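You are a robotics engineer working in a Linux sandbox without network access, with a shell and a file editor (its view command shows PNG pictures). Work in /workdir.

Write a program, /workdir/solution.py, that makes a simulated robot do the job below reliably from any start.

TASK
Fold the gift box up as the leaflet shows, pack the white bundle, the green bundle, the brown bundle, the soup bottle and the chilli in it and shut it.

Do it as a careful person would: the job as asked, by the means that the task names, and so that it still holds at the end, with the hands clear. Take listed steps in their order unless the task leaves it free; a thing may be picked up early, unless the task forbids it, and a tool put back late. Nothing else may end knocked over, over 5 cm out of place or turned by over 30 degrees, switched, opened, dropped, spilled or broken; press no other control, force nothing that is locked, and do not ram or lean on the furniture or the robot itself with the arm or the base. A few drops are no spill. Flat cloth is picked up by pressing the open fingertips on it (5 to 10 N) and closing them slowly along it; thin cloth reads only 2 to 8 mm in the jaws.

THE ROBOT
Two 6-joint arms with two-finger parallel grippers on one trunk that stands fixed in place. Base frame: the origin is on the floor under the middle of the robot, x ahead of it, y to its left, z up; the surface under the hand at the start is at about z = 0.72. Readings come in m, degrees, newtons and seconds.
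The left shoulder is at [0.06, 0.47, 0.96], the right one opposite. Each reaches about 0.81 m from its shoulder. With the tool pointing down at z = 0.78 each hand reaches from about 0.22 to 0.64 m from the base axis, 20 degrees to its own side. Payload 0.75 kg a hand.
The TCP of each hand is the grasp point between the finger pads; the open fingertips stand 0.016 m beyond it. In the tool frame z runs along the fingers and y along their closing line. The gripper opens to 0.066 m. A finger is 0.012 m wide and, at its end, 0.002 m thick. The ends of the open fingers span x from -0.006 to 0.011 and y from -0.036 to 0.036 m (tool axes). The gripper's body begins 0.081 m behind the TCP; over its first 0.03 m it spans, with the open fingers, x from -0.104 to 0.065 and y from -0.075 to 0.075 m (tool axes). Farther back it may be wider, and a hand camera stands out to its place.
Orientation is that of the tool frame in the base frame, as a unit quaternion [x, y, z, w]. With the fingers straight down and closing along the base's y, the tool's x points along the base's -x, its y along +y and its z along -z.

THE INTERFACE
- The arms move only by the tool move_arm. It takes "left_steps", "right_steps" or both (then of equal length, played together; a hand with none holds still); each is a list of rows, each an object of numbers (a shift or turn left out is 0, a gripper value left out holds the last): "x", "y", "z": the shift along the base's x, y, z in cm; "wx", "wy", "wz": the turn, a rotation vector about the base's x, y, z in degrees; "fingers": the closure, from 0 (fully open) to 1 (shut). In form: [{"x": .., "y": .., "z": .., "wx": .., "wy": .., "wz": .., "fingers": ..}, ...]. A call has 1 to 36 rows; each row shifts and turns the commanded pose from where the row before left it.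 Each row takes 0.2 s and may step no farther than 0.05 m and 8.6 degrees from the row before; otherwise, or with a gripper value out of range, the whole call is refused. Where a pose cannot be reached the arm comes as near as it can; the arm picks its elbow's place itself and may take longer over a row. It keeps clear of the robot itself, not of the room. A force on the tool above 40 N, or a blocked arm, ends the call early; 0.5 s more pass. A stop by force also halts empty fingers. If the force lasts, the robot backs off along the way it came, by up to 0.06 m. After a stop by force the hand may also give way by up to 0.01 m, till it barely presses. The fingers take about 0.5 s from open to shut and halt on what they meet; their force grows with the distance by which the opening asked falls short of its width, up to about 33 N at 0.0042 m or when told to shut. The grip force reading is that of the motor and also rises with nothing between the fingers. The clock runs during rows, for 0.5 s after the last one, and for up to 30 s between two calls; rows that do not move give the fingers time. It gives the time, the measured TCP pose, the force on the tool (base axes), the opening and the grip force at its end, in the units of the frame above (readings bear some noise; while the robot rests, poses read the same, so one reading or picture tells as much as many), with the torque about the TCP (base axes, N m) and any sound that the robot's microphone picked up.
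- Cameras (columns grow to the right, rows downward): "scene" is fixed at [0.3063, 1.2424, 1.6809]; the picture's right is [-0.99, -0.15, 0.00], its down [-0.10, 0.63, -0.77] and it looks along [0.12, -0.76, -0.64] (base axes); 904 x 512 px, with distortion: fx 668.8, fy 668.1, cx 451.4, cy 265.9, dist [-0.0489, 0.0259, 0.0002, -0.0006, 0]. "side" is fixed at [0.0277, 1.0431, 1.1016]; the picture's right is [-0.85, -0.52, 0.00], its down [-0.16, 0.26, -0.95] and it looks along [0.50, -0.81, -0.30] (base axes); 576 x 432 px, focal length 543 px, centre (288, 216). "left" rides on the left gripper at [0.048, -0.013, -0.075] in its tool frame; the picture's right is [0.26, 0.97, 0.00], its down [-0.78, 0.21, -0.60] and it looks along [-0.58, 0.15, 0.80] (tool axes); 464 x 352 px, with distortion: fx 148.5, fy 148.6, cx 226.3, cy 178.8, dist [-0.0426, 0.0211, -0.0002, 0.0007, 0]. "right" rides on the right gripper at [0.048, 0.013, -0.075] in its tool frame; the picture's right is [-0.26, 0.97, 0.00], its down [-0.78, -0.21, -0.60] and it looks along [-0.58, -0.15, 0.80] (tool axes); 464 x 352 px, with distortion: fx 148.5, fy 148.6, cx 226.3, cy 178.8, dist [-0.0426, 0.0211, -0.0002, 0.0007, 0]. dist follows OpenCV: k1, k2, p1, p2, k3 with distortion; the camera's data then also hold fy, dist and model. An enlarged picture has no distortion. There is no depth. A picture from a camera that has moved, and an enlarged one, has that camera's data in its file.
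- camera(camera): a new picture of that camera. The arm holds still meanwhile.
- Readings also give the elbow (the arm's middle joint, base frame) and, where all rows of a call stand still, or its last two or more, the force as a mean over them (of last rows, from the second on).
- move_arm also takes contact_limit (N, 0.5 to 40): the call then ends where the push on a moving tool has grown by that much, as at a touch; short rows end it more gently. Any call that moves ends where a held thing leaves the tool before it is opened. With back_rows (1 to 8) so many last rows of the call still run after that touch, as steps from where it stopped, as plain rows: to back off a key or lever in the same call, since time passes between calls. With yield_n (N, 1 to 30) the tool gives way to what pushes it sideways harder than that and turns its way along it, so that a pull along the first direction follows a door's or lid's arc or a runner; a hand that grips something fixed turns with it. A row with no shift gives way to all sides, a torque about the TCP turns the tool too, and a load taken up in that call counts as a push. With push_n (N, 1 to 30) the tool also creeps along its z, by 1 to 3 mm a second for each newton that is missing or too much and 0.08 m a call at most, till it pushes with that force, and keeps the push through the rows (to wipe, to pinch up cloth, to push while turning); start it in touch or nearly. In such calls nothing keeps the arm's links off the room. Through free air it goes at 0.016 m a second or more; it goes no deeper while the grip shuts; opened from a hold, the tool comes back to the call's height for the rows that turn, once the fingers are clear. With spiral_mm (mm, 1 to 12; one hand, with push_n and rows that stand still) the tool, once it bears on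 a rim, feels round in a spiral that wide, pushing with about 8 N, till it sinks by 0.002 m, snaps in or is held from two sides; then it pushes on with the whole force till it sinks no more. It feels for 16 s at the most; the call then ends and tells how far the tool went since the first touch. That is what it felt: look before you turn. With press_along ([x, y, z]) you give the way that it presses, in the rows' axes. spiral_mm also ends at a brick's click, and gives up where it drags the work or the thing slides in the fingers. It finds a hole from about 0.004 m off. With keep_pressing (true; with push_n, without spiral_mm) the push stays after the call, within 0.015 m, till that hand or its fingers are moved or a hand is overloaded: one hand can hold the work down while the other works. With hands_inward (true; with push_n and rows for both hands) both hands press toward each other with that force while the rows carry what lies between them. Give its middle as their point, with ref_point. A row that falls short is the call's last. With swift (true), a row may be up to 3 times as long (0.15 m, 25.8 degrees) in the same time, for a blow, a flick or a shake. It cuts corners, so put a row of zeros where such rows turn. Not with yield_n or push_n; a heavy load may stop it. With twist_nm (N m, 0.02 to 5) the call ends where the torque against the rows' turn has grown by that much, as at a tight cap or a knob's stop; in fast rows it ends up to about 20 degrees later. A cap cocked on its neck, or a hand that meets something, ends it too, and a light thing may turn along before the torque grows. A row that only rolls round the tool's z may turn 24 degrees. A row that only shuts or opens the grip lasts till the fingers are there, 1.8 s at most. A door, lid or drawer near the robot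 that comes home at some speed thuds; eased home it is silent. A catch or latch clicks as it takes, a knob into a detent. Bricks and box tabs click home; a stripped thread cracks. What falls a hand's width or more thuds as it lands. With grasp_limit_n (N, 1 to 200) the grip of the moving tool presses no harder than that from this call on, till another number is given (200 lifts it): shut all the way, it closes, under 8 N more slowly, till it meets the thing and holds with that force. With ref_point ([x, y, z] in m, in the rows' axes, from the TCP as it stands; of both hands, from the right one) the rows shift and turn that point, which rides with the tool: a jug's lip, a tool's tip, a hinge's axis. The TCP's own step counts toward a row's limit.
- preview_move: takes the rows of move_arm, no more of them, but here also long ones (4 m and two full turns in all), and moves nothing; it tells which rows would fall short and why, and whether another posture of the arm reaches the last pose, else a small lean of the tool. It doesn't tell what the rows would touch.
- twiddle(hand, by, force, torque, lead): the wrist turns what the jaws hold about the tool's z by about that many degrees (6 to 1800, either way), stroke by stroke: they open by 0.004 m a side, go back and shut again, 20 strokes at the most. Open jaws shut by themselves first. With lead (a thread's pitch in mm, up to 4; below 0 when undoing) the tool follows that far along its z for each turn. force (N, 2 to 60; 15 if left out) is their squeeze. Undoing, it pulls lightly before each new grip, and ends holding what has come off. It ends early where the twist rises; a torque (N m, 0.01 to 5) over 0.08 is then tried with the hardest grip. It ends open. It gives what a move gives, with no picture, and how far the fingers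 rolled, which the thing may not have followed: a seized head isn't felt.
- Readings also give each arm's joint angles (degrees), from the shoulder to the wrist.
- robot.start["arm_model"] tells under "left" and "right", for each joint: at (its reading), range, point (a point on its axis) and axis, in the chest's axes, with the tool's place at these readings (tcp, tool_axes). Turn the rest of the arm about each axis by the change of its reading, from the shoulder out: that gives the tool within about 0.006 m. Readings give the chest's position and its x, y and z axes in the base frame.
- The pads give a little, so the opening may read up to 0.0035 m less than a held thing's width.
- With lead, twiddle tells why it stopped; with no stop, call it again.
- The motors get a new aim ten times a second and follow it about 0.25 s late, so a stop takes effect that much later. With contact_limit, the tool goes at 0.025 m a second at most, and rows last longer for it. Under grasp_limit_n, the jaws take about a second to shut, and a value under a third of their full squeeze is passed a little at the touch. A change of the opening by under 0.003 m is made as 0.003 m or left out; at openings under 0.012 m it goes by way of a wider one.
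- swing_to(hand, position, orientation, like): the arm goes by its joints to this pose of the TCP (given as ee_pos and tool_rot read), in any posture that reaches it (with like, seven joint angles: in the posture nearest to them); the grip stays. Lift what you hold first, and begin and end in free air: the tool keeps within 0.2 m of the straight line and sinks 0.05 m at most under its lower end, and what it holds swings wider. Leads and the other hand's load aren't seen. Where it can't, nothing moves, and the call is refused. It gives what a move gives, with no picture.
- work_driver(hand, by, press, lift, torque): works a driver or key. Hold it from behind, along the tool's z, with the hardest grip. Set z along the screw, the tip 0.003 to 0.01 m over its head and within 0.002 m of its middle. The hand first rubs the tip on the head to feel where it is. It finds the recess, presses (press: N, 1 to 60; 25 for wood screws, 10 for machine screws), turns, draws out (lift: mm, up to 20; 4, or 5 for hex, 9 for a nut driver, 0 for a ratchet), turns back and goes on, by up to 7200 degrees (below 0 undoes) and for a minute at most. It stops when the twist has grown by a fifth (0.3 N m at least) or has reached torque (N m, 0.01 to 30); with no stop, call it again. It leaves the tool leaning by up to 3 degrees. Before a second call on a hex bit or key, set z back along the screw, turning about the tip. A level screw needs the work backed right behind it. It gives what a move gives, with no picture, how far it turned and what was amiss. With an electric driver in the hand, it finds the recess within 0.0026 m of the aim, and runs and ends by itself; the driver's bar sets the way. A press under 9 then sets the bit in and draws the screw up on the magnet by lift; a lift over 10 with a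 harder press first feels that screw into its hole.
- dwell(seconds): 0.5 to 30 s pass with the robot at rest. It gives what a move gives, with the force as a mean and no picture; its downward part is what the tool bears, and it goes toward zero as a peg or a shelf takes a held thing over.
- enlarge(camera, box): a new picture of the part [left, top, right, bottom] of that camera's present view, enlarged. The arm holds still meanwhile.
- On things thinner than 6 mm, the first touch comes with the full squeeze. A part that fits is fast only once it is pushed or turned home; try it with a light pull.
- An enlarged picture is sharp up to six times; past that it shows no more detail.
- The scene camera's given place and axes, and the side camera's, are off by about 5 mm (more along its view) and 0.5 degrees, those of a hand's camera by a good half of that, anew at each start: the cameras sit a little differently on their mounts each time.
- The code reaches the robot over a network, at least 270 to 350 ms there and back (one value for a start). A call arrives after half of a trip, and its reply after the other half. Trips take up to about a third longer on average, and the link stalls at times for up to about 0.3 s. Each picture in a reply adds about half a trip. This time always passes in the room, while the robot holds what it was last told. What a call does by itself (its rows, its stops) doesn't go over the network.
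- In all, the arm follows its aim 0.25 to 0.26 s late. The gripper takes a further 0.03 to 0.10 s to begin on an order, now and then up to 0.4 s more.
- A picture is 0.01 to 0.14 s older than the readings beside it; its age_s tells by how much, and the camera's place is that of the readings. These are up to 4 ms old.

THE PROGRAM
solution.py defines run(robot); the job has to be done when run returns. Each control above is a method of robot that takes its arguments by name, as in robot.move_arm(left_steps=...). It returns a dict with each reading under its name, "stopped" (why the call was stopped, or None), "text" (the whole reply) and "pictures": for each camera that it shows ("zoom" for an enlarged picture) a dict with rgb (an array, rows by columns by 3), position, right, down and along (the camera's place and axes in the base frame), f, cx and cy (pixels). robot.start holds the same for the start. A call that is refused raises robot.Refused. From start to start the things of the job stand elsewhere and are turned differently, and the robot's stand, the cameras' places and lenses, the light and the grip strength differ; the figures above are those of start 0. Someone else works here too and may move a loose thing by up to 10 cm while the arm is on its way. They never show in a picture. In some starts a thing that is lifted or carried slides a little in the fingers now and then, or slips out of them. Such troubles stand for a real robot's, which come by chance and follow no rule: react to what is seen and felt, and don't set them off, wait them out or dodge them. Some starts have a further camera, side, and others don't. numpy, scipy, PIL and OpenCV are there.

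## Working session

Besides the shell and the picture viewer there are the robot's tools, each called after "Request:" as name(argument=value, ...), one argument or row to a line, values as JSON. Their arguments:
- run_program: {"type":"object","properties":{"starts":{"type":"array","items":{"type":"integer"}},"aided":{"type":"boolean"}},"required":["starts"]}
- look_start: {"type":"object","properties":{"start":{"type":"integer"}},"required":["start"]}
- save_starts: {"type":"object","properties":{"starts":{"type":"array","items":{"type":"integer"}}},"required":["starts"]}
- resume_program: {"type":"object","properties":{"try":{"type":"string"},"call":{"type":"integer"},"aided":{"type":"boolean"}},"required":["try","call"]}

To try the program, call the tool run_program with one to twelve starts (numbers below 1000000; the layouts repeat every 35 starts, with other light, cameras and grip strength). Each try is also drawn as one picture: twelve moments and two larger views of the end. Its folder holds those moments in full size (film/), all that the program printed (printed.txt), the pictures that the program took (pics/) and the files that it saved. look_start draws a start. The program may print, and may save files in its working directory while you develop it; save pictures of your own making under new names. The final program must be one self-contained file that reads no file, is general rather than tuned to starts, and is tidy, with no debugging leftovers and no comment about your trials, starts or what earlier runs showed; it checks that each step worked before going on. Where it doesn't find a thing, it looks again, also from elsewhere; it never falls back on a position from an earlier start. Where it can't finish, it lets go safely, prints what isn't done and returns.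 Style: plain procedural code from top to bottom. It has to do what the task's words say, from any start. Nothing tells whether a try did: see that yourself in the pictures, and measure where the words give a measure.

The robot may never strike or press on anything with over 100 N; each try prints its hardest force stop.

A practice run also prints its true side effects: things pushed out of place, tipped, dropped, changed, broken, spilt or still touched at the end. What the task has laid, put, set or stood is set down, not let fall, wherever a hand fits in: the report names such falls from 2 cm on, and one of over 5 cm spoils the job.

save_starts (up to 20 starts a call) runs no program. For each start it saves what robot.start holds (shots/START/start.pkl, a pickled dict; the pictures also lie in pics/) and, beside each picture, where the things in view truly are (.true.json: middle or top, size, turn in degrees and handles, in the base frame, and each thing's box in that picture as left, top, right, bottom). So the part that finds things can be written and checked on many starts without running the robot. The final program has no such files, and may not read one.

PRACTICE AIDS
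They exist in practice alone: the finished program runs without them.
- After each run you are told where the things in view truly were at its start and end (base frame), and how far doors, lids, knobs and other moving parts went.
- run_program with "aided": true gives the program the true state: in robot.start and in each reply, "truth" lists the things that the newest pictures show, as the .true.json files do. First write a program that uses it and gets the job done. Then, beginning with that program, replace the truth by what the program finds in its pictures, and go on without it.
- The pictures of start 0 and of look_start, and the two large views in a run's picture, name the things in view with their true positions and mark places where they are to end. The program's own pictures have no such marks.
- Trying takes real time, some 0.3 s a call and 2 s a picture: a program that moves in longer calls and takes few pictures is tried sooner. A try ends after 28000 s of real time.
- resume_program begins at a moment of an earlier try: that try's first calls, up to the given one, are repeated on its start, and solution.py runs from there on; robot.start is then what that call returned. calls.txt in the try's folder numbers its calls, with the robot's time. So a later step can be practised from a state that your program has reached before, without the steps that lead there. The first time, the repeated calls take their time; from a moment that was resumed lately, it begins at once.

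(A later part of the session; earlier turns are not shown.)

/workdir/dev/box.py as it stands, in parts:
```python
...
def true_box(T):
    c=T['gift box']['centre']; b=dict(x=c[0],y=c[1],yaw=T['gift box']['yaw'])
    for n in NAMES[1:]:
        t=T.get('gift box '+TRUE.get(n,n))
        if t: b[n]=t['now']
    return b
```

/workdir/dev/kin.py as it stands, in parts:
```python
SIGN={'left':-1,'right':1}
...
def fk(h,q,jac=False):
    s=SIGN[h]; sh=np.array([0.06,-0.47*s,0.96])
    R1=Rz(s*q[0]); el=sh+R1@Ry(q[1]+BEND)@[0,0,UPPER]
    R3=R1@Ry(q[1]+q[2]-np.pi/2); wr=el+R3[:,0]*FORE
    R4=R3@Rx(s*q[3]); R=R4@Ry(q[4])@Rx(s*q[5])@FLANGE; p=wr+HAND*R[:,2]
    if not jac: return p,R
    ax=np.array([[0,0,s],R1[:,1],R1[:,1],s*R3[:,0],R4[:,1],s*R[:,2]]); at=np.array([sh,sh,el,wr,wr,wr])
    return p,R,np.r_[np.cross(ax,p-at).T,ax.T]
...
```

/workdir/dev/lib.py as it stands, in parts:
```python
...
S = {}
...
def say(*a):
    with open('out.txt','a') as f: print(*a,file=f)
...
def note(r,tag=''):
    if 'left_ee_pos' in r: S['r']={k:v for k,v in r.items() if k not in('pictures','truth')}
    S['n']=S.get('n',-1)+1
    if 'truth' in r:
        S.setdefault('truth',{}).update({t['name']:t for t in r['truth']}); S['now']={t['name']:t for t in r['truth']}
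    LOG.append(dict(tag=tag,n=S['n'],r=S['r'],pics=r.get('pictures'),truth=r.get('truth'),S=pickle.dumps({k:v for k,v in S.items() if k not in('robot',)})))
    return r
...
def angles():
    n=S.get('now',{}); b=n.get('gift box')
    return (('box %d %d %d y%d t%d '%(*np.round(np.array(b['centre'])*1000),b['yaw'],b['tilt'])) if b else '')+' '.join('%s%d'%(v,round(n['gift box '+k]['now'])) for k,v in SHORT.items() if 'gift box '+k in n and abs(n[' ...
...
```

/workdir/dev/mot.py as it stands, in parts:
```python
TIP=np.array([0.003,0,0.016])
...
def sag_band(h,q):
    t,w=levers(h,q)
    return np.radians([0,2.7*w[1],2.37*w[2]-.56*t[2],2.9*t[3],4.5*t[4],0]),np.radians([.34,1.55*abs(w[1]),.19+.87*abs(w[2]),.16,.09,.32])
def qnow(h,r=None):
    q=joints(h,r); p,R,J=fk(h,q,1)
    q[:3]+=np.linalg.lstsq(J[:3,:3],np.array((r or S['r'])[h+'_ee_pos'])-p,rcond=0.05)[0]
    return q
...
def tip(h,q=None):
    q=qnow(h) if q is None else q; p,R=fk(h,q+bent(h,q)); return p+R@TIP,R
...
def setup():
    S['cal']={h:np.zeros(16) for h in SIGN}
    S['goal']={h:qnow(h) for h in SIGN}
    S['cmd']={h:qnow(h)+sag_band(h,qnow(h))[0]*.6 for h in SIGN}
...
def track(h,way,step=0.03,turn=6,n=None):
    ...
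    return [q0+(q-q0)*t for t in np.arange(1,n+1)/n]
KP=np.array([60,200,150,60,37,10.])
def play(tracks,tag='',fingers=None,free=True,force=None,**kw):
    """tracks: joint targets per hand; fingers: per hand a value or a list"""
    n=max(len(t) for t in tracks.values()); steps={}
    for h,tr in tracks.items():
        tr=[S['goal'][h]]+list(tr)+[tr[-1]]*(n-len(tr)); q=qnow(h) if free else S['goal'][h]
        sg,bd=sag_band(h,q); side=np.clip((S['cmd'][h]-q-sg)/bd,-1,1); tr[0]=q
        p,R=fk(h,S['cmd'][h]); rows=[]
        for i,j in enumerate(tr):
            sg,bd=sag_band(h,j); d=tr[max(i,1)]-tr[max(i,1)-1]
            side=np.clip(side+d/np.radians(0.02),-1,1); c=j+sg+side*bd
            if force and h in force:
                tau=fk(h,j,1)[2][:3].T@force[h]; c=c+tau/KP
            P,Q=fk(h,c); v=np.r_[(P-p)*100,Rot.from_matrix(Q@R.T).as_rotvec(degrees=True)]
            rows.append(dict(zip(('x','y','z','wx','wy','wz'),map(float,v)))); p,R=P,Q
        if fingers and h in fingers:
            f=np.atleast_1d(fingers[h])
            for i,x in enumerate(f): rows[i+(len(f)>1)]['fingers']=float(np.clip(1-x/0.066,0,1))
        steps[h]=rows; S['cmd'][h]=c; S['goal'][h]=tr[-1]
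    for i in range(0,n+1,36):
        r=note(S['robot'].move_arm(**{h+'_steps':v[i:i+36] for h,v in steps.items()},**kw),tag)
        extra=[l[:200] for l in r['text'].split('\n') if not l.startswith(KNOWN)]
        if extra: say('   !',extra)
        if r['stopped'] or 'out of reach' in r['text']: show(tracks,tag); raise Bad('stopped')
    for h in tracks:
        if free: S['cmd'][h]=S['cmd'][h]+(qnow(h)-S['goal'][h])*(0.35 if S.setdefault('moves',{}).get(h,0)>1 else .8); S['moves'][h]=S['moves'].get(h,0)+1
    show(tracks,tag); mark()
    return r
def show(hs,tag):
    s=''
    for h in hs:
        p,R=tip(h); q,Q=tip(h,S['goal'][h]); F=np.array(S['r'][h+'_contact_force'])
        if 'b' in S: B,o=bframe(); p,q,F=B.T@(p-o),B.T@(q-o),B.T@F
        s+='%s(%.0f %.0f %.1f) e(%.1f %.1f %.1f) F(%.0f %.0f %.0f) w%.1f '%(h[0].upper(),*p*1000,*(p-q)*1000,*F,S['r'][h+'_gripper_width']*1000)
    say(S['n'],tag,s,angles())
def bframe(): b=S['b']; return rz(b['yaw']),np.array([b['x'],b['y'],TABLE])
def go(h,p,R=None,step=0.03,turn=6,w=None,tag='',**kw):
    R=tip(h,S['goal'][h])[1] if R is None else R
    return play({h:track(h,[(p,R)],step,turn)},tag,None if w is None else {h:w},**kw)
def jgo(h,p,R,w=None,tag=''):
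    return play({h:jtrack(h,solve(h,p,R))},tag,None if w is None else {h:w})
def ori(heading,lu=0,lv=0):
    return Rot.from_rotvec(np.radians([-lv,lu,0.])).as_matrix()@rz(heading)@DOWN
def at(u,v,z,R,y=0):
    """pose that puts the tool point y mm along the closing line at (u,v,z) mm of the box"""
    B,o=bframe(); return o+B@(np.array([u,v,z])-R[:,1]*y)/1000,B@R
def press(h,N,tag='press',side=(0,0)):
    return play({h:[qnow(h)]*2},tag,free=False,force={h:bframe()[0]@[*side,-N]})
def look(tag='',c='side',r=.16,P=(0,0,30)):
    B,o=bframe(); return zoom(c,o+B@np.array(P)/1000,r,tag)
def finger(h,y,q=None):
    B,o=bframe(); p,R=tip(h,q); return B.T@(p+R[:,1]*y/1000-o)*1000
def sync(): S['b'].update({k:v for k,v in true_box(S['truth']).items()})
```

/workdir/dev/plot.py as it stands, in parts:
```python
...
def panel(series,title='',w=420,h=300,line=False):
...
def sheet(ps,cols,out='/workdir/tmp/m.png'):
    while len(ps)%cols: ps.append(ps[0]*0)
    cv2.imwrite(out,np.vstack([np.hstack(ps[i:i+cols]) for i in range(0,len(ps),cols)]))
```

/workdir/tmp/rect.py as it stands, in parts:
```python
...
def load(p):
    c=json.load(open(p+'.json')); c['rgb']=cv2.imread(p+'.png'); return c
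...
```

```bash
cd /workdir; dev/last 4 400 | sed 's/ w66..//; s/box //; s/ t0//'
```

```text
/workdir/runs/008_start9
3  L(1 -30 61.9) e(0.7 -0.1 1.9) F(1 -0 1)  399 111 721 y15 
4  L(-1 -30 13.9) e(-1.3 -0.2 -1.1) F(-1 2 2)  399 111 721 y15 
5  L(1 -34 7.8) e(0.8 -3.9 6.8) F(-4 5 10)  401 108 721 y15 
6 press L(0 -33 7.8) e(-0.3 0.6 -0.0) F(2 -1 12) w65.7  400 109 721 y15 
LEAN 15
8  R(1 -172 70.4) e(1.4 0.8 1.9) F(-4 -3 1)  400 109 721 y15 
9  R(-1 -172 18.9) e(-0.6 1.4 0.4) F(-3 -2 0)  400 109 721 y15 
10  R(1 -171 9.0) e(0.6 0.2 4.5) F(-8 -5 9)  400 109 721 y15 
z0 0.43186632494163213
11 v-195 R(4 -169 8.6) e(3.5 -5.9 2.7) F(-8 -5 7)  400 109 721 y15 
12 v-191 R(5 -168 8.6) e(4.8 -8.5 2.7) F(-7 -6 8)  400 109 721 y15 
13 v-187 R(6 -165 8.6) e(6.2 -10.1 2.6) F(-5 -6 6)  400 109 721 y15 
14 v-183 R(7 -162 8.8) e(7.0 -11.1 2.8) F(-4 -6 6)  400 109 721 y15 
16 z0 R(6 -162 8.8) e(5.7 -9.7 -0.2) F(5 2 -2)  400 109 721 y15 
17 z3 R(3 -162 8.8) e(3.5 -9.5 -3.2) F(3 1 -3)  400 109 721 y15 
18 z6 R(3 -162 10.6) e(3.0 -9.4 -4.3) F(3 1 -2)  400 109 721 y15 F1
19 z10 R(3 -161 14.4) e(3.2 -9.0 -4.5) F(4 0 -3)  400 109 721 y15 F2 T1
20 z15 R(3 -161 20.2) e(3.2 -8.7 -3.8) F(3 1 -2)  400 109 721 y15 T1 I1
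22  R(1 -175 22.7) e(0.9 -2.3 -1.2) F(5 3 -1)  400 109 721 y15 T1 I1
23  R(1 -174 58.0) e(0.5 -0.6 -0.5) F(1 -1 -1)  400 109 721 y15 T1 I1
24  R(-2 -147 57.8) e(-2.0 1.2 -0.7) F(-4 -2 1)  400 109 721 y15 T1 I1
25  R(-0 -144 12.0) e(-0.2 4.2 3.4) F(-4 -2 4)  400 109 721 y15 
26  R(3 -150 59.5) e(2.6 -2.0 0.9) F(0 0 -2)  400 109 721 y15 
LEAN 30
27  R(0 -177 75.8) e(0.2 -0.2 -0.7) F(5 2 -1)  400 109 721 y15 
28  R(-0 -177 26.2) e(-0.5 -0.2 -0.3) F(-4 -1 2)  400 109 721 y15 
29  R(1 -175 17.4) e(0.8 -0.4 4.9) F(-8 -6 9)  400 109 721 y15 
z0 0.8823992170938766
30 v-195 R(4 -172 17.6) e(4.2 -6.0 3.2) F(-6 -5 5)  400 109 721 y15 
31 v-191 R(6 -170 17.5) e(5.7 -7.7 3.2) F(-5 -4 4)  400 109 721 y15 
32 v-187 R(7 -168 17.6) e(6.8 -9.1 3.2) F(-5 -5 7)  400 109 721 y15 
33 v-183 R(8 -165 17.6) e(7.6 -10.3 3.2) F(-6 -6 6)  400 109 721 y15 
35 z0 R(6 -165 17.4) e(6.2 -9.5 0.0) F(6 1 -2)  400 109 721 y15 
36 z3 R(6 -165 19.2) e(5.8 -9.4 -1.2) F(4 -0 -3)  400 109 721 y15 
37 z6 R(3 -161 21.7) e(3.4 -5.6 -1.6) F(3 2 -2)  400 109 721 y15 
38 z10 R(3 -161 26.6) e(3.2 -5.4 -0.8) F(4 2 -3)  400 109 721 y15 
39 z15 R(4 -161 31.2) e(3.5 -5.2 -1.2) F(4 2 -2)  400 109 721 y15 
41  R(1 -177 31.9) e(1.0 -0.4 -0.5) F(5 2 -3)  400 109 721 y15 
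42  R(2 -176 67.7) e(1.6 0.8 1.2) F(1 -0 -2)  400 109 721 y15 
43  R(-2 -149 66.5) e(-2.4 2.5 0.0) F(-4 -1 1)  400 109 721 y15 
44  R(0 -148 20.6) e(0.3 3.8 4.1) F(-6 -3 6) w65.7  400 109 721 y15 
45  R(1 -152 66.2) e(1.3 -0.9 -0.3) F(4 2 -2)  400 109 721 y15 
LEAN 42
46  R(0 -181 81.2) e(0.3 -0.9 -0.9) F(4 1 -2)  400 109 721 y15 
47  R(0 -180 32.4) e(0.1 0.2 0.3) F(-3 -2 1)  400 109 721 y15 
48  R(1 -179 23.6) e(1.3 -0.9 5.6) F(-5 -4 8) w65.7  400 109 721 y15 
z0 1.432413800911414
49 v-195 R(4 -178 23.4) e(4.0 -7.1 2.9) F(-5 -4 7) w65.7  400 109 721 y15 
50 v-191 R(6 -175 23.5) e(6.0 -8.8 3.0) F(-5 -5 6) w65.7  400 109 721 y15 
51 v-187 R(7 -172 23.3) e(7.4 -9.4 2.8) F(-3 -4 4)  400 109 721 y15 
52 v-183 R(8 -169 23.6) e(7.7 -10.3 3.1) F(-3 -4 4)  400 109 721 y15 
54 z0 R(5 -169 23.4) e(5.2 -9.5 -0.1) F(4 0 -2)  400 109 721 y15 
55 z3 R(5 -169 24.7) e(5.3 -9.5 -1.8) F(4 -1 -2)  400 109 721 y15 
56 z6 R(4 -166 28.5) e(4.1 -6.3 -1.1) F(4 1 -2)  400 109 721 y15 
57 z10 R(4 -166 32.9) e(4.0 -6.2 -0.6) F(3 1 -2)  400 109 721 y15 
58 z15 R(4 -166 37.5) e(4.4 -6.1 -1.0) F(3 2 -3)  400 109 721 y15 
60  R(1 -182 37.8) e(1.2 -1.3 -0.7) F(5 1 -2)  400 109 721 y15 
61  R(-0 -180 72.1) e(-0.3 0.4 -0.0) F(3 1 -2)  400 109 721 y15 
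62  R(-2 -154 72.7) e(-2.0 1.7 0.6) F(-5 -1 1)  400 109 721 y15 
63  R(0 -152 26.4) e(0.1 3.8 4.3) F(-4 -2 6) w65.7  400 109 721 y15 
64  R(2 -155 71.6) e(2.2 0.2 -0.5) F(4 1 -2)  400 109 721 y15 
LEAN 55
65  R(1 -187 87.5) e(1.1 -0.6 0.5) F(4 1 -2)  400 109 721 y15 
66  R(0 -185 38.7) e(0.1 0.8 1.6) F(-3 -1 4) w65.7  400 109 721 y15 
67  R(4 -177 37.3) e(4.3 6.6 14.3) F(-7 -2 14) w64.2  400 109 721 y15 
z0 9.893667228623503
68 v-195 R(3 -178 37.0) e(2.7 -1.8 3.1) F(4 -0 -0) w65.7  400 109 721 y15 
69 v-191 R(2 -174 36.3) e(2.2 -1.8 2.4) F(-3 -2 3) w65.7  400 109 721 y15 
70 v-187 R(-0 -168 34.3) e(-0.1 0.1 0.3) F(-4 -1 1)  400 109 721 y15 
71 v-183 R(-0 -164 33.9) e(-0.3 -0.1 -0.0) F(-3 -2 1)  400 109 721 y15 
73 z0 R(-1 -166 35.2) e(-1.3 -0.8 -1.8) F(3 1 -2)  400 109 721 y15 
74 z3 R(-1 -166 37.9) e(-0.7 -0.7 -2.1) F(3 1 -3)  400 109 721 y15 
75 z6 R(-1 -166 40.5) e(-1.1 -0.9 -2.5) F(2 1 -3)  400 109 721 y15 
76 z10 R(-1 -166 45.1) e(-0.9 -0.8 -1.8) F(3 1 -3)  400 109 721 y15 
77 z15 R(-0 -166 50.7) e(-0.3 -0.8 -1.2) F(4 2 -3)  400 109 721 y15 
79  R(-0 -187 50.6) e(-0.1 -0.7 -1.3) F(3 1 -3)  400 109 721 y15 
80  R(0 -186 75.9) e(0.3 0.4 -1.2) F(4 0 -2)  400 109 721 y15 
81  R(-2 -158 77.6) e(-2.3 2.8 0.6) F(-4 -1 2)  400 109 721 y15 
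82  R(0 -158 31.6) e(0.3 3.5 4.6) F(-5 -2 7) w65.7  400 109 721 y15 
83  R(1 -162 76.2) e(1.5 -1.3 -0.8) F(3 1 -3)  400 109 721 y15 
```

View /workdir/tmp/m.png

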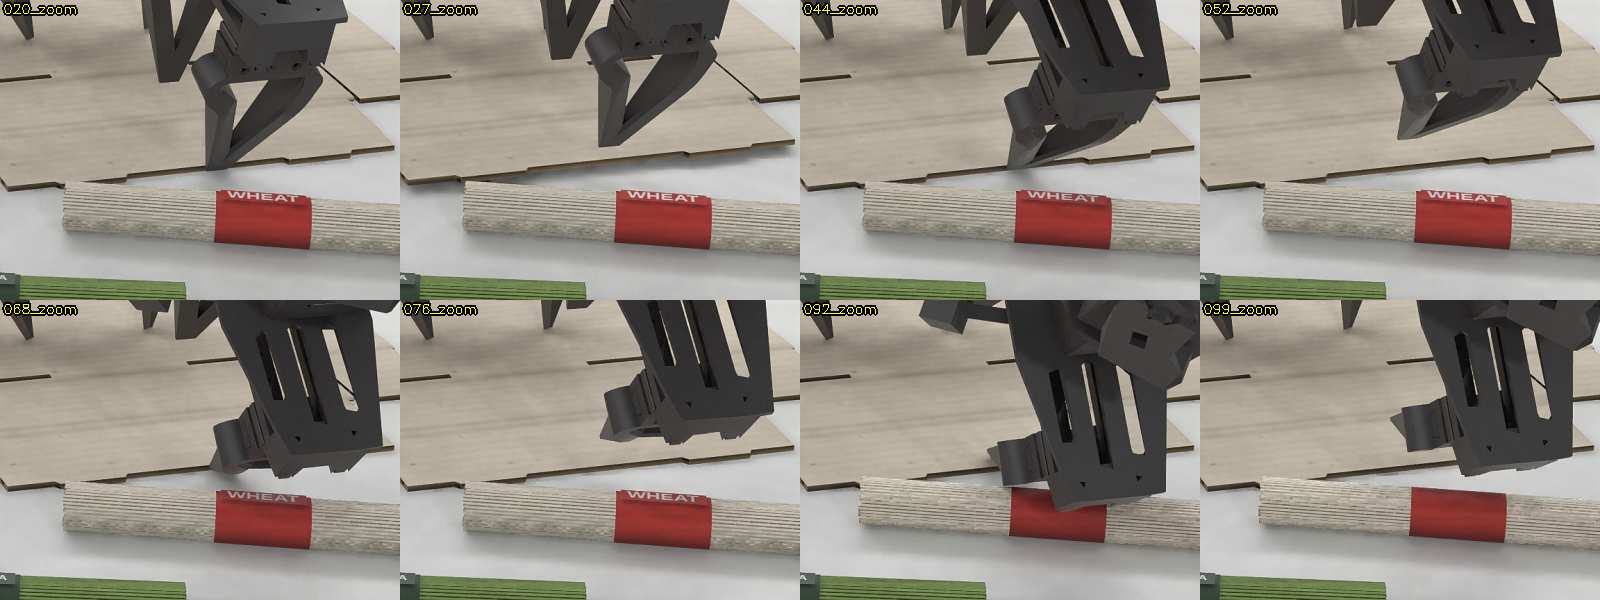

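```bash
cat > /workdir/tmp/t.py <<'EOF'
for f in('lib','kin','plot','box','mot','cal'): exec(open(f'/workdir/dev/{f}.py').read())
X=[]
for run in ('006_start9','007_start9','008_start9'):
  for e in pickle.load(open(f'/workdir/runs/{run}/log.pkl','rb'))[6:]:
    if 'after' not in e: continue
    s=pickle.loads(e['S']); r=e['r']
    for h in SIGN:
        if s.get('moves',{}).get(h,0)<2: continue
        q=qnow(h,r); sg,bd=sag_band(h,q); X.append((fk(h,q,1)[2],s['cmd'][h]-q-sg,bd,np.r_[r[h+'_contact_force'],r[h+'_wrist_torque']]))
T=np.array([J.T@F for J,d,b,F in X]); D=np.degrees([d for J,d,b,F in X])
sheet([panel([(D[:,j],T[:,j])],f'tau{j+1} vs lag(deg)',w=400,h=260) for j in range(6)],3,'/workdir/tmp/m2.png')
EOF
python3 /workdir/tmp/t.py
```

```text
(no output)
```

View /workdir/tmp/m2.png

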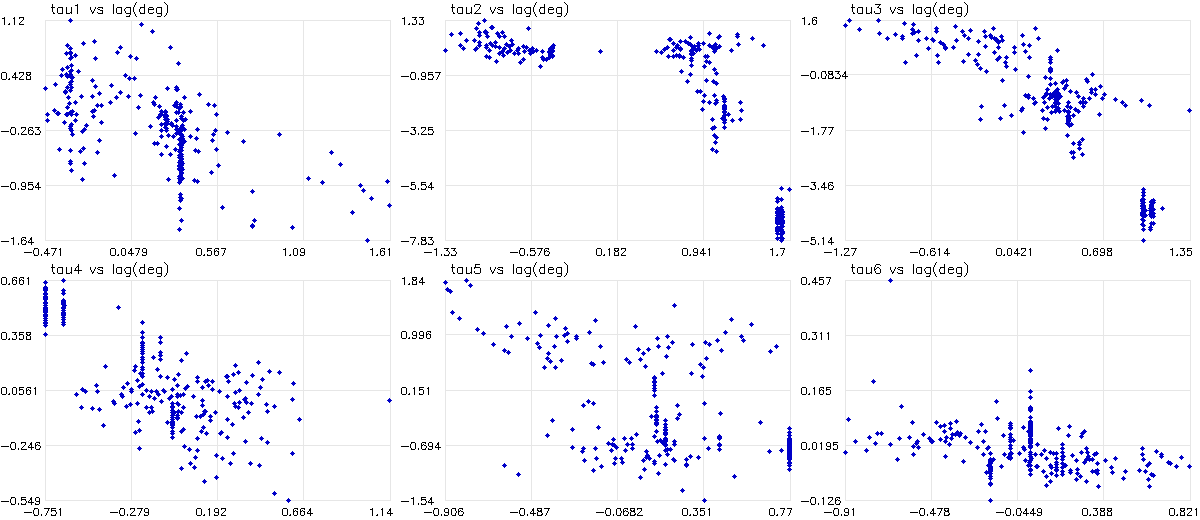

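```bash
cd /workdir/dev && python3 - <<'EOF'
s=open('mot.py').read()
s=s.replace("KP=np.array([60,200,150,60,37,10.])","KP=np.array([43,265,227,78,37,10.4])")
s=s.replace("""            if force and h in force:
                tau=fk(h,j,1)[2][:3].T@force[h]; c=c+tau/KP
""","""            F=F0+(F1-F0)*i/n if F1.ndim==1 else F0 if i==0 else F1[min(i,len(F1))-1]
            P,Q,J=fk(h,j,1); c=c+J.T@np.r_[F,np.cross(Q@TIP,F)]/KP
""")
s=s.replace("        p,R=fk(h,S['cmd'][h]); rows=[]\n","        p,R=fk(h,S['cmd'][h]); rows=[]; F1=np.array((force or {}).get(h,np.zeros(3)))\n")
s=s.replace("sg,bd=sag_band(h,q); side=np.clip((S['cmd'][h]-q-sg)/bd,-1,1); tr[0]=q","F0=S.setdefault('F',{}).get(h,np.zeros(3)); P,Q,J=fk(h,q,1)\n        sg,bd=sag_band(h,q); side=np.clip((S['cmd'][h]-q-sg-J.T@np.r_[F0,np.cross(Q@TIP,F0)]/KP)/bd,-1,1); tr[0]=q")
s=s.replace("S['goal'][h]=tr[-1]\n","S['goal'][h]=tr[-1]; S['F'][h]=F\n")
s=s.replace("""def go(h,p,R=None,step=0.03,turn=6,w=None,tag='',**kw):
""","""def go(h,p,R=None,step=0.03,turn=6,w=None,tag='',F=None,**kw):
    if F is not None: kw.update(force={h:bframe()[0]@F},free=False)
""")
s=s.replace("""    return play({h:[qnow(h)]*2},tag,free=False,force={h:bframe()[0]@[*side,-N]})""","""    S['goal'][h]=qnow(h); p,R=tip(h)
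    return play({h:track(h,[(p-[0,0,.001],R)],n=2)},tag,free=False,force={h:bframe()[0]@[*side,-N]})""")
s=s.replace("s+='%s(%.0f %.0f %.1f) e(%.1f %.1f %.1f) F(%.0f %.0f %.0f) w%.1f '","s+='%s(%.0f %.0f %.1f) e(%.0f %.0f %.1f) F(%.0f %.0f %.0f) w%.0f '")
s=s.replace("say(S['n'],tag,s,angles())","a=angles(); say(S['n'],tag,s.replace('-0 ','0 '),a if a!=S.get('last') else ''); S['last']=a")
open('mot.py','w').write(s)
EOF
cat > e4.py <<'EOF'
def main(robot):
    setup(); cals=pickle.load(open('/workdir/tmp/cals.pkl','rb')); S['cal']={h:cals[9,h] for h in SIGN}; S['b']=true_box(S['truth'])
    RL=ori(-90,8,3); RR=ori(90,0,-22)
    jgo('left',*at(165,0,100,RL,33)); go('left',*at(162,0,30,RL,33),w=.066)
    jgo('right',*at(-60,-10,100,RR)); go('right',*at(-60,-10,50,RR)); go('right',*at(-60,-10,12,RR),step=.01)
    go('right',*at(-60,-10,3,RR),step=.002,free=False); press('right',18); sync()
    go('left',*at(160,0,10,RL,33),step=.01); go('left',*at(160,0,0,RL,33),step=.002,free=False); z0=finger('left',33)[2]; say('z0',z0)
    go('left',*at(155,0,z0,RL,33),step=.002,F=[-2,0,-1]);go('left',*at(154,0,z0,RL,33),step=.002,F=[-4.5,0,-1])
    for a in (3,6,10,20,30,45):
        t=np.radians(a); f=4.5*(1-a/60); go('left',*at(101.5+53*np.cos(t),0,z0+53*np.sin(t),RL,33),step=.002,F=[-f*np.cos(t),0,-f*np.sin(t)],tag=f'a{a}')
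    look()
    for u in (125,115,105,115,135,160,105,90,110,140,90,75,110,140):
        go('left',*at(u,0,z0+30,RL,33),step=.004,free=False,tag=f'u{u}')
        if u==75: look()
    note(robot.dwell(seconds=10)); say(angles()); look()
EOF
./mk e4.py
```

```text
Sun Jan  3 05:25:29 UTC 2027
```

Request:
run_program(
  starts=[9],
  aided=true,
)

```text
start 9: the program ran to its end; ended at 95 s after 36 calls; force stops 0; side effects: gift box is still touched; picture: runs/009_start9/film.png
truly, at the start (base frame, m): gift box middle [0.399, 0.111, 0.721], turned 15.0 degrees; white bundle middle [0.467, -0.145, 0.73], turned -7.0 degrees; gift box inside top [0.398, 0.113, 0.723], turned 15.0 degrees; green bundle middle [0.341, -0.219, 0.73], turned -3.0 degrees; brown bundle middle [0.313, -0.306, 0.73], turned 2.0 degrees; soup bottle middle [0.552, -0.236, 0.732], turned 88.0 degrees; chilli middle [0.517, -0.355, 0.733], turned 4.0 degrees; gift box left front ear middle [0.303, -0.026, 0.721], turned to -0.0 degrees (shut 90.0, open 0.0); gift box left side middle [0.275, 0.078, 0.721], turned to 0.0 degrees (shut 90.0, open 0.0); gift box front wall middle [0.427, 0.007, 0.721], turned to -0.0 degrees (shut 90.0, open 0.0); gift box wall top middle [0.435, -0.022, 0.721], turned to -0.0 degrees (shut 90.0, open 0.0); gift box inner wall middle [0.442, -0.05, 0.721], turned to -0.0 degrees (shut 90.0, open 0.0); gift box left back ear middle [0.247, 0.182, 0.721], turned to 0.0 degrees (shut 90.0, open 0.0); gift box back wall middle [0.37, 0.216, 0.721], turned to -0.0 degrees (shut 90.0, open 0.0); gift box right front ear middle [0.55, 0.041, 0.721], turned to -0.0 degrees (shut 90.0, open 0.0); gift box right side middle [0.522, 0.145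, 0.721], turned to 0.0 degrees (shut 90.0, open 0.0)
truly, at the end (base frame, m): gift box middle [0.397, 0.113, 0.721], turned 15.0 degrees; white bundle middle [0.467, -0.145, 0.73], turned -7.0 degrees; gift box inside top [0.397, 0.114, 0.723], turned 15.0 degrees; green bundle middle [0.341, -0.219, 0.73], turned -3.0 degrees; brown bundle middle [0.313, -0.306, 0.73], turned 2.0 degrees; soup bottle middle [0.552, -0.236, 0.732], turned 88.0 degrees; chilli middle [0.517, -0.355, 0.733], turned 4.0 degrees; gift box right side middle [0.521, 0.147, 0.722], turned to 0.0 degrees (shut 90.0, open 0.0); gift box left side middle [0.274, 0.078, 0.722], turned to 0.0 degrees (shut 90.0, open 0.0); gift box front wall middle [0.426, 0.008, 0.722], turned to 0.0 degrees (shut 90.0, open 0.0); gift box left front ear middle [0.302, -0.025, 0.722], turned to 0.0 degrees (shut 90.0, open 0.0); gift box right front ear middle [0.549, 0.043, 0.722], turned to 0.0 degrees (shut 90.0, open 0.0); gift box right back ear middle [0.492, 0.25, 0.722], turned to 0.0 degrees (shut 90.0, open 0.0); gift box back wall middle [0.368, 0.217, 0.721], turned to 0.0 degrees (shut 90.0, open 0.0); gift box left back ear middle [0.245, 0.182, 0.722], turned to 0.0 degrees (shut 90.0, open 0.0); gift box wall top middle [0.434, -0.021, 0.722], turned to -0.0 degrees (shut 90.0, open 0.0)
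truly, parts that move: gift box left front ear turns from 90 (shut) to 0 (open) degrees: -0 at the start, -0 to -0 on the way, 0 at the end; gift box left side turns from 90 (shut) to 0 (open) degrees: 0 at the start, 0 to 0 on the way, 0 at the end; gift box front wall turns from 90 (shut) to 0 (open) degrees: -0 at the start, -0 to -0 on the way, 0 at the end; gift box wall top turns from 90 (shut) to 0 (open) degrees: -0 at the start, -0 to -0 on the way, -0 at the end; gift box inner wall turns from 90 (shut) to 0 (open) degrees: -0 at the start, -0 to -0 on the way, -0 at the end; gift box left back ear turns from 90 (shut) to 0 (open) degrees: 0 at the start, 0 to 0 on the way, 0 at the end; gift box back wall turns from 90 (shut) to 0 (open) degrees: -0 at the start, -0 to -0 on the way, 0 at the end; gift box right front ear turns from 90 (shut) to 0 (open) degrees: -0 at the start, -0 to -0 on the way, 0 at the end
```

```bash
cd /workdir; dev/last 3 500
```

```text
/workdir/runs/009_start9
1  L(133 0 108.9) e(1 0 4.3) F(-4 3 0) w66  box 399 111 721 y15 t0 
2  L(128 0 34.8) e(-1 0 0.2) F(-1 0 2) w66  
4  R(-59 -8 103.9) e(1 2 3.9) F(-3 -3 1) w66  
5  R(-60 -11 48.3) e(0 -1 -1.7) F(0 0 1) w66  
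6  R(-59 -9 13.9) e(1 1 1.9) F(-2 -1 0) w66  
7  R(-60 -8 5.2) e(0 2 2.2) F(-4 -5 4) w66  box 399 112 721 y15 t0 
8 press R(-60 -8 4.9) e(0 0 0.7) F(2 1 17) w66  
9  L(128 0 13.5) e(0 0 -1.1) F(-1 2 1) w66  
10  L(128 -1 6.6) e(1 -1 2.1) F(-2 4 4) w66  
z0 2.0325830965240987
11  L(123 -1 7.2) e(0 -1 0.5) F(9 -6 -2) w66  box 399 112 721 y15 t0 RS1
12  L(121 0 7.7) e(0 0 1.1) F(13 -5 -2) w66  box 398 112 721 y15 t0 RS2
13 a3 L(121 0 11.9) e(0 0 2.5) F(6 0 -3) w66  box 397 112 721 y15 t0 RS5
14 a6 L(121 0 11.9) e(-1 0 -0.2) F(11 -6 -4) w66  
15 a10 L(121 0 14.9) e(0 0 -0.9) F(12 -5 -4) w66  box 397 112 721 y15 t0 RS9
16 a20 L(99 -9 21.5) e(-20 -9 -3.3) F(3 -4 -2) w66  box 397 113 721 y15 t0 
17 a30 L(98 -8 30.1) e(-17 -8 -3.1) F(5 -6 -2) w66  
18 a45 L(96 -6 42.3) e(-10 -6 -1.8) F(4 -5 -1) w66  
20 u125 L(92 0 36.7) e(0 0 0.1) F(4 -4 -1) w66  
21 u115 L(82 0 36.6) e(0 0 -0.0) F(4 -4 -1) w66  
22 u105 L(73 0 36.4) e(0 0 -0.2) F(3 -5 -2) w66  
23 u115 L(83 0 36.5) e(1 0 -0.1) F(-3 4 2) w66  
24 u135 L(103 0 37.2) e(1 0 0.6) F(-3 4 1) w66  
25 u160 L(128 0 36.7) e(0 0 0.1) F(-5 5 0) w66  
26 u105 L(73 -1 37.3) e(1 -1 0.7) F(4 -4 -1) w66  
27 u90 L(58 -1 37.0) e(1 -1 0.4) F(4 -4 -2) w66  
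28 u110 L(77 -1 36.7) e(0 -1 0.1) F(-3 4 1) w66  
29 u140 L(108 0 37.1) e(1 0 0.4) F(-4 4 0) w66  
30 u90 L(59 -1 37.7) e(1 -1 1.1) F(2 -4 -1) w66  
31 u75 L(45 0 37.9) e(3 0 1.3) F(4 -4 -2) w66  
33 u110 L(78 0 38.0) e(1 0 1.4) F(-2 4 1) w66  
34 u140 L(108 0 37.4) e(1 0 0.8) F(-4 5 1) w66  
box 397 113 721 y15 t0 
```

View /workdir/tmp/m.png

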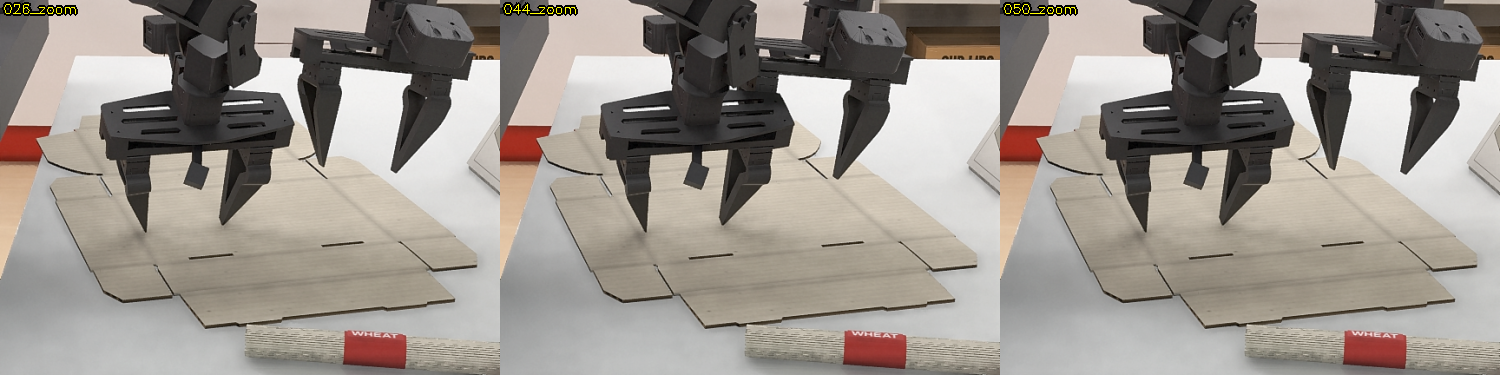

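```bash
cd /workdir; ls; ls dev runs tmp; wc -l dev/*.py; cat dev/lib.py dev/kin.py
```

```text
__pycache__
dev
pics
runs
shots
solution.py
start0
tmp
dev:
box.py
cal.py
e1.py
e2.py
e3.py
e4.py
e5.py
kin.py
last
lib.py
lib0.py
mk
mont.py
mot.py
plot.py

runs:
002_start0
003_start9
004_start9
005_start3
005_start7
005_start9
006_start7
006_start8
006_start9
007_start9
008_start9
009_start9

tmp:
D.pkl
cals.pkl
leaf.png
m.png
m2.png
rect.png
rect.py
sc0.png
sc1.png
t.py
   82 dev/box.py
   21 dev/cal.py
   23 dev/e1.py
   23 dev/e2.py
   15 dev/e3.py
   15 dev/e4.py
   14 dev/e5.py
   26 dev/kin.py
   53 dev/lib.py
   70 dev/lib0.py
   14 dev/mont.py
   95 dev/mot.py
   20 dev/plot.py
  471 total
import numpy as np, pickle, time, cv2, os
from scipy.spatial.transform import Rotation as Rot
S = {}
LOG = []
OUT = []
np.set_printoptions(suppress=True,linewidth=200)
def say(*a):
    with open('out.txt','a') as f: print(*a,file=f)
def unit(v):
    v=np.asarray(v,float); return v/np.linalg.norm(v)
def rv(axis,d): return Rot.from_rotvec(unit(axis)*np.radians(d)).as_matrix()
def rx(d): return rv([1,0,0],d)
def ry(d): return rv([0,1,0],d)
def rz(d): return rv([0,0,1],d)
DOWN=np.diag([-1.,1,-1])
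def tool(heading,pitch=0,roll=0,side=0): return rz(heading)@rx(side)@ry(-pitch)@DOWN@rz(roll)
def note(r,tag=''):
    if 'left_ee_pos' in r: S['r']={k:v for k,v in r.items() if k not in('pictures','truth')}
    S['n']=S.get('n',-1)+1
    if 'truth' in r:
        S.setdefault('truth',{}).update({t['name']:t for t in r['truth']}); S['now']={t['name']:t for t in r['truth']}
    LOG.append(dict(tag=tag,n=S['n'],r=S['r'],pics=r.get('pictures'),truth=r.get('truth'),S=pickle.dumps({k:v for k,v in S.items() if k not in('robot',)})))
    return r
def pose(h,r=None):
    r=r or S['r']; return np.array(r[h+'_ee_pos']),fk(h,joints(h,r))[1]
KNOWN=('t:','left_','right_','chest','left joints','right joints','truth')
def cam(c,tag=''): return note(S['robot'].camera(camera=c),tag+':'+c)['pictures'][c]
def proj(c,P):
    d=np.asarray(P)-np.array(c['position']); x=d@np.array(c['right']); y=d@np.array(c['down']); z=d@np.array(c['along'])
    x=x/z;y=y/z
    if 'dist' in c:
        k1,k2,p1,p2,k3=c['dist']; r=x*x+y*y; g=1+k1*r+k2*r*r+k3*r**3
        x,y=x*g+2*p1*x*y+p2*(r+2*x*x), y*g+p1*(r+2*y*y)+2*p2*x*y
    return np.stack([c['f']*x+c['cx'],c.get('fy',c['f'])*y+c['cy']],-1)
def zoom(c,P,radius,tag=''):
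    k=S['cams'][c]; q=proj(k,P); r=k['f']*radius/np.linalg.norm(np.array(P)-k['position']); H,W=k['shape'][:2]
    box=[max(0,q[0]-r*W/H),max(0,q[1]-r),min(W,q[0]+r*W/H),min(H,q[1]+r)]
    return note(S['robot'].enlarge(camera=c,box=[int(b) for b in box]),tag+':'+c)['pictures']['zoom']
SHORT={'front wall':'F','wall top':'T','inner wall':'I','back wall':'B','lid':'Lid','lid flap':'Flap','right side':'RS','left side':'LS','right front ear':'RF','left front ear':'LF','right back ear':'RB','left back ear':'LB','right lid wing':'RW','left lid wing':'LW'}
def angles():
    n=S.get('now',{}); b=n.get('gift box')
    return (('box %d %d %d y%d t%d '%(*np.round(np.array(b['centre'])*1000),b['yaw'],b['tilt'])) if b else '')+' '.join('%s%d'%(v,round(n['gift box '+k]['now'])) for k,v in SHORT.items() if 'gift box '+k in n and abs(n['gift box '+k]['now'])>.5)
def resume(run,n):
    e=[e for e in pickle.load(open(f'/workdir/runs/{run}/log.pkl','rb')) if e['n']==n][-1]
    S.update(pickle.loads(e.get('after',e['S']))); LOG[0]['n']=-1
def run(robot):
    S['robot']=robot
    S['cams']={k:dict({a:b for a,b in v.items() if a!='rgb'},shape=v['rgb'].shape) for k,v in robot.start['pictures'].items()}
    if 'left_ee_pos' not in robot.start: S['r']={}
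    note(robot.start,'start')
    try: main(robot)
    finally: pickle.dump(LOG,open('log.pkl','wb'))
def mark(): LOG[-1]['after']=pickle.dumps({k:v for k,v in S.items() if k not in('robot',)})
SIGN={'left':-1,'right':1}
UPPER,FORE,HAND,BEND=0.30585,0.3,0.1997,np.radians(11.227)
FLANGE=np.array([[0,0,1.],[0,1,0],[-1,0,0]])
def Rx(a): c,s=np.cos(a),np.sin(a); return np.array([[1,0,0],[0,c,-s],[0,s,c]])
def Ry(a): c,s=np.cos(a),np.sin(a); return np.array([[c,0,s],[0,1,0],[-s,0,c]])
def Rz(a): c,s=np.cos(a),np.sin(a); return np.array([[c,-s,0],[s,c,0],[0,0,1]])
def fk(h,q,jac=False):
    s=SIGN[h]; sh=np.array([0.06,-0.47*s,0.96])
    R1=Rz(s*q[0]); el=sh+R1@Ry(q[1]+BEND)@[0,0,UPPER]
    R3=R1@Ry(q[1]+q[2]-np.pi/2); wr=el+R3[:,0]*FORE
    R4=R3@Rx(s*q[3]); R=R4@Ry(q[4])@Rx(s*q[5])@FLANGE; p=wr+HAND*R[:,2]
    if not jac: return p,R
    ax=np.array([[0,0,s],R1[:,1],R1[:,1],s*R3[:,0],R4[:,1],s*R[:,2]]); at=np.array([sh,sh,el,wr,wr,wr])
    return p,R,np.r_[np.cross(ax,p-at).T,ax.T]
LIM=np.radians([[-175,175],[-104,70],[2,178],[-175,175],[-105,126],[-175,175]])
def ik(h,p,R,flip=False):
    s=SIGN[h]; w=np.asarray(p)-HAND*R[:,2]-[0.06,-0.47*s,0.96]
    q1=np.arctan2(w[1],w[0]); r=np.hypot(w[0],w[1]); d=np.linalg.norm(w)
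    c=(d*d-UPPER**2-FORE**2)/(2*UPPER*FORE)
    if abs(c)>1: return None
    e=np.arccos(c); q2=np.arctan2(r,w[2])-np.arctan2(FORE*np.sin(e),UPPER+FORE*c)-BEND; q3=e+BEND
    M=(Rz(q1)@Ry(q2+q3-np.pi/2)).T@R@FLANGE.T
    k=-1 if flip else 1
    q5=k*np.arccos(np.clip(M[0,0],-1,1)); q4=np.arctan2(k*M[1,0],-k*M[2,0]); q6=np.arctan2(k*M[0,1],k*M[0,2])
    return np.array([s*q1,q2,q3,s*q4,q5,s*q6])
def joints(h,r=None): return np.radians(np.delete((r or S['r'])[h+'_joint angles'],2))
```

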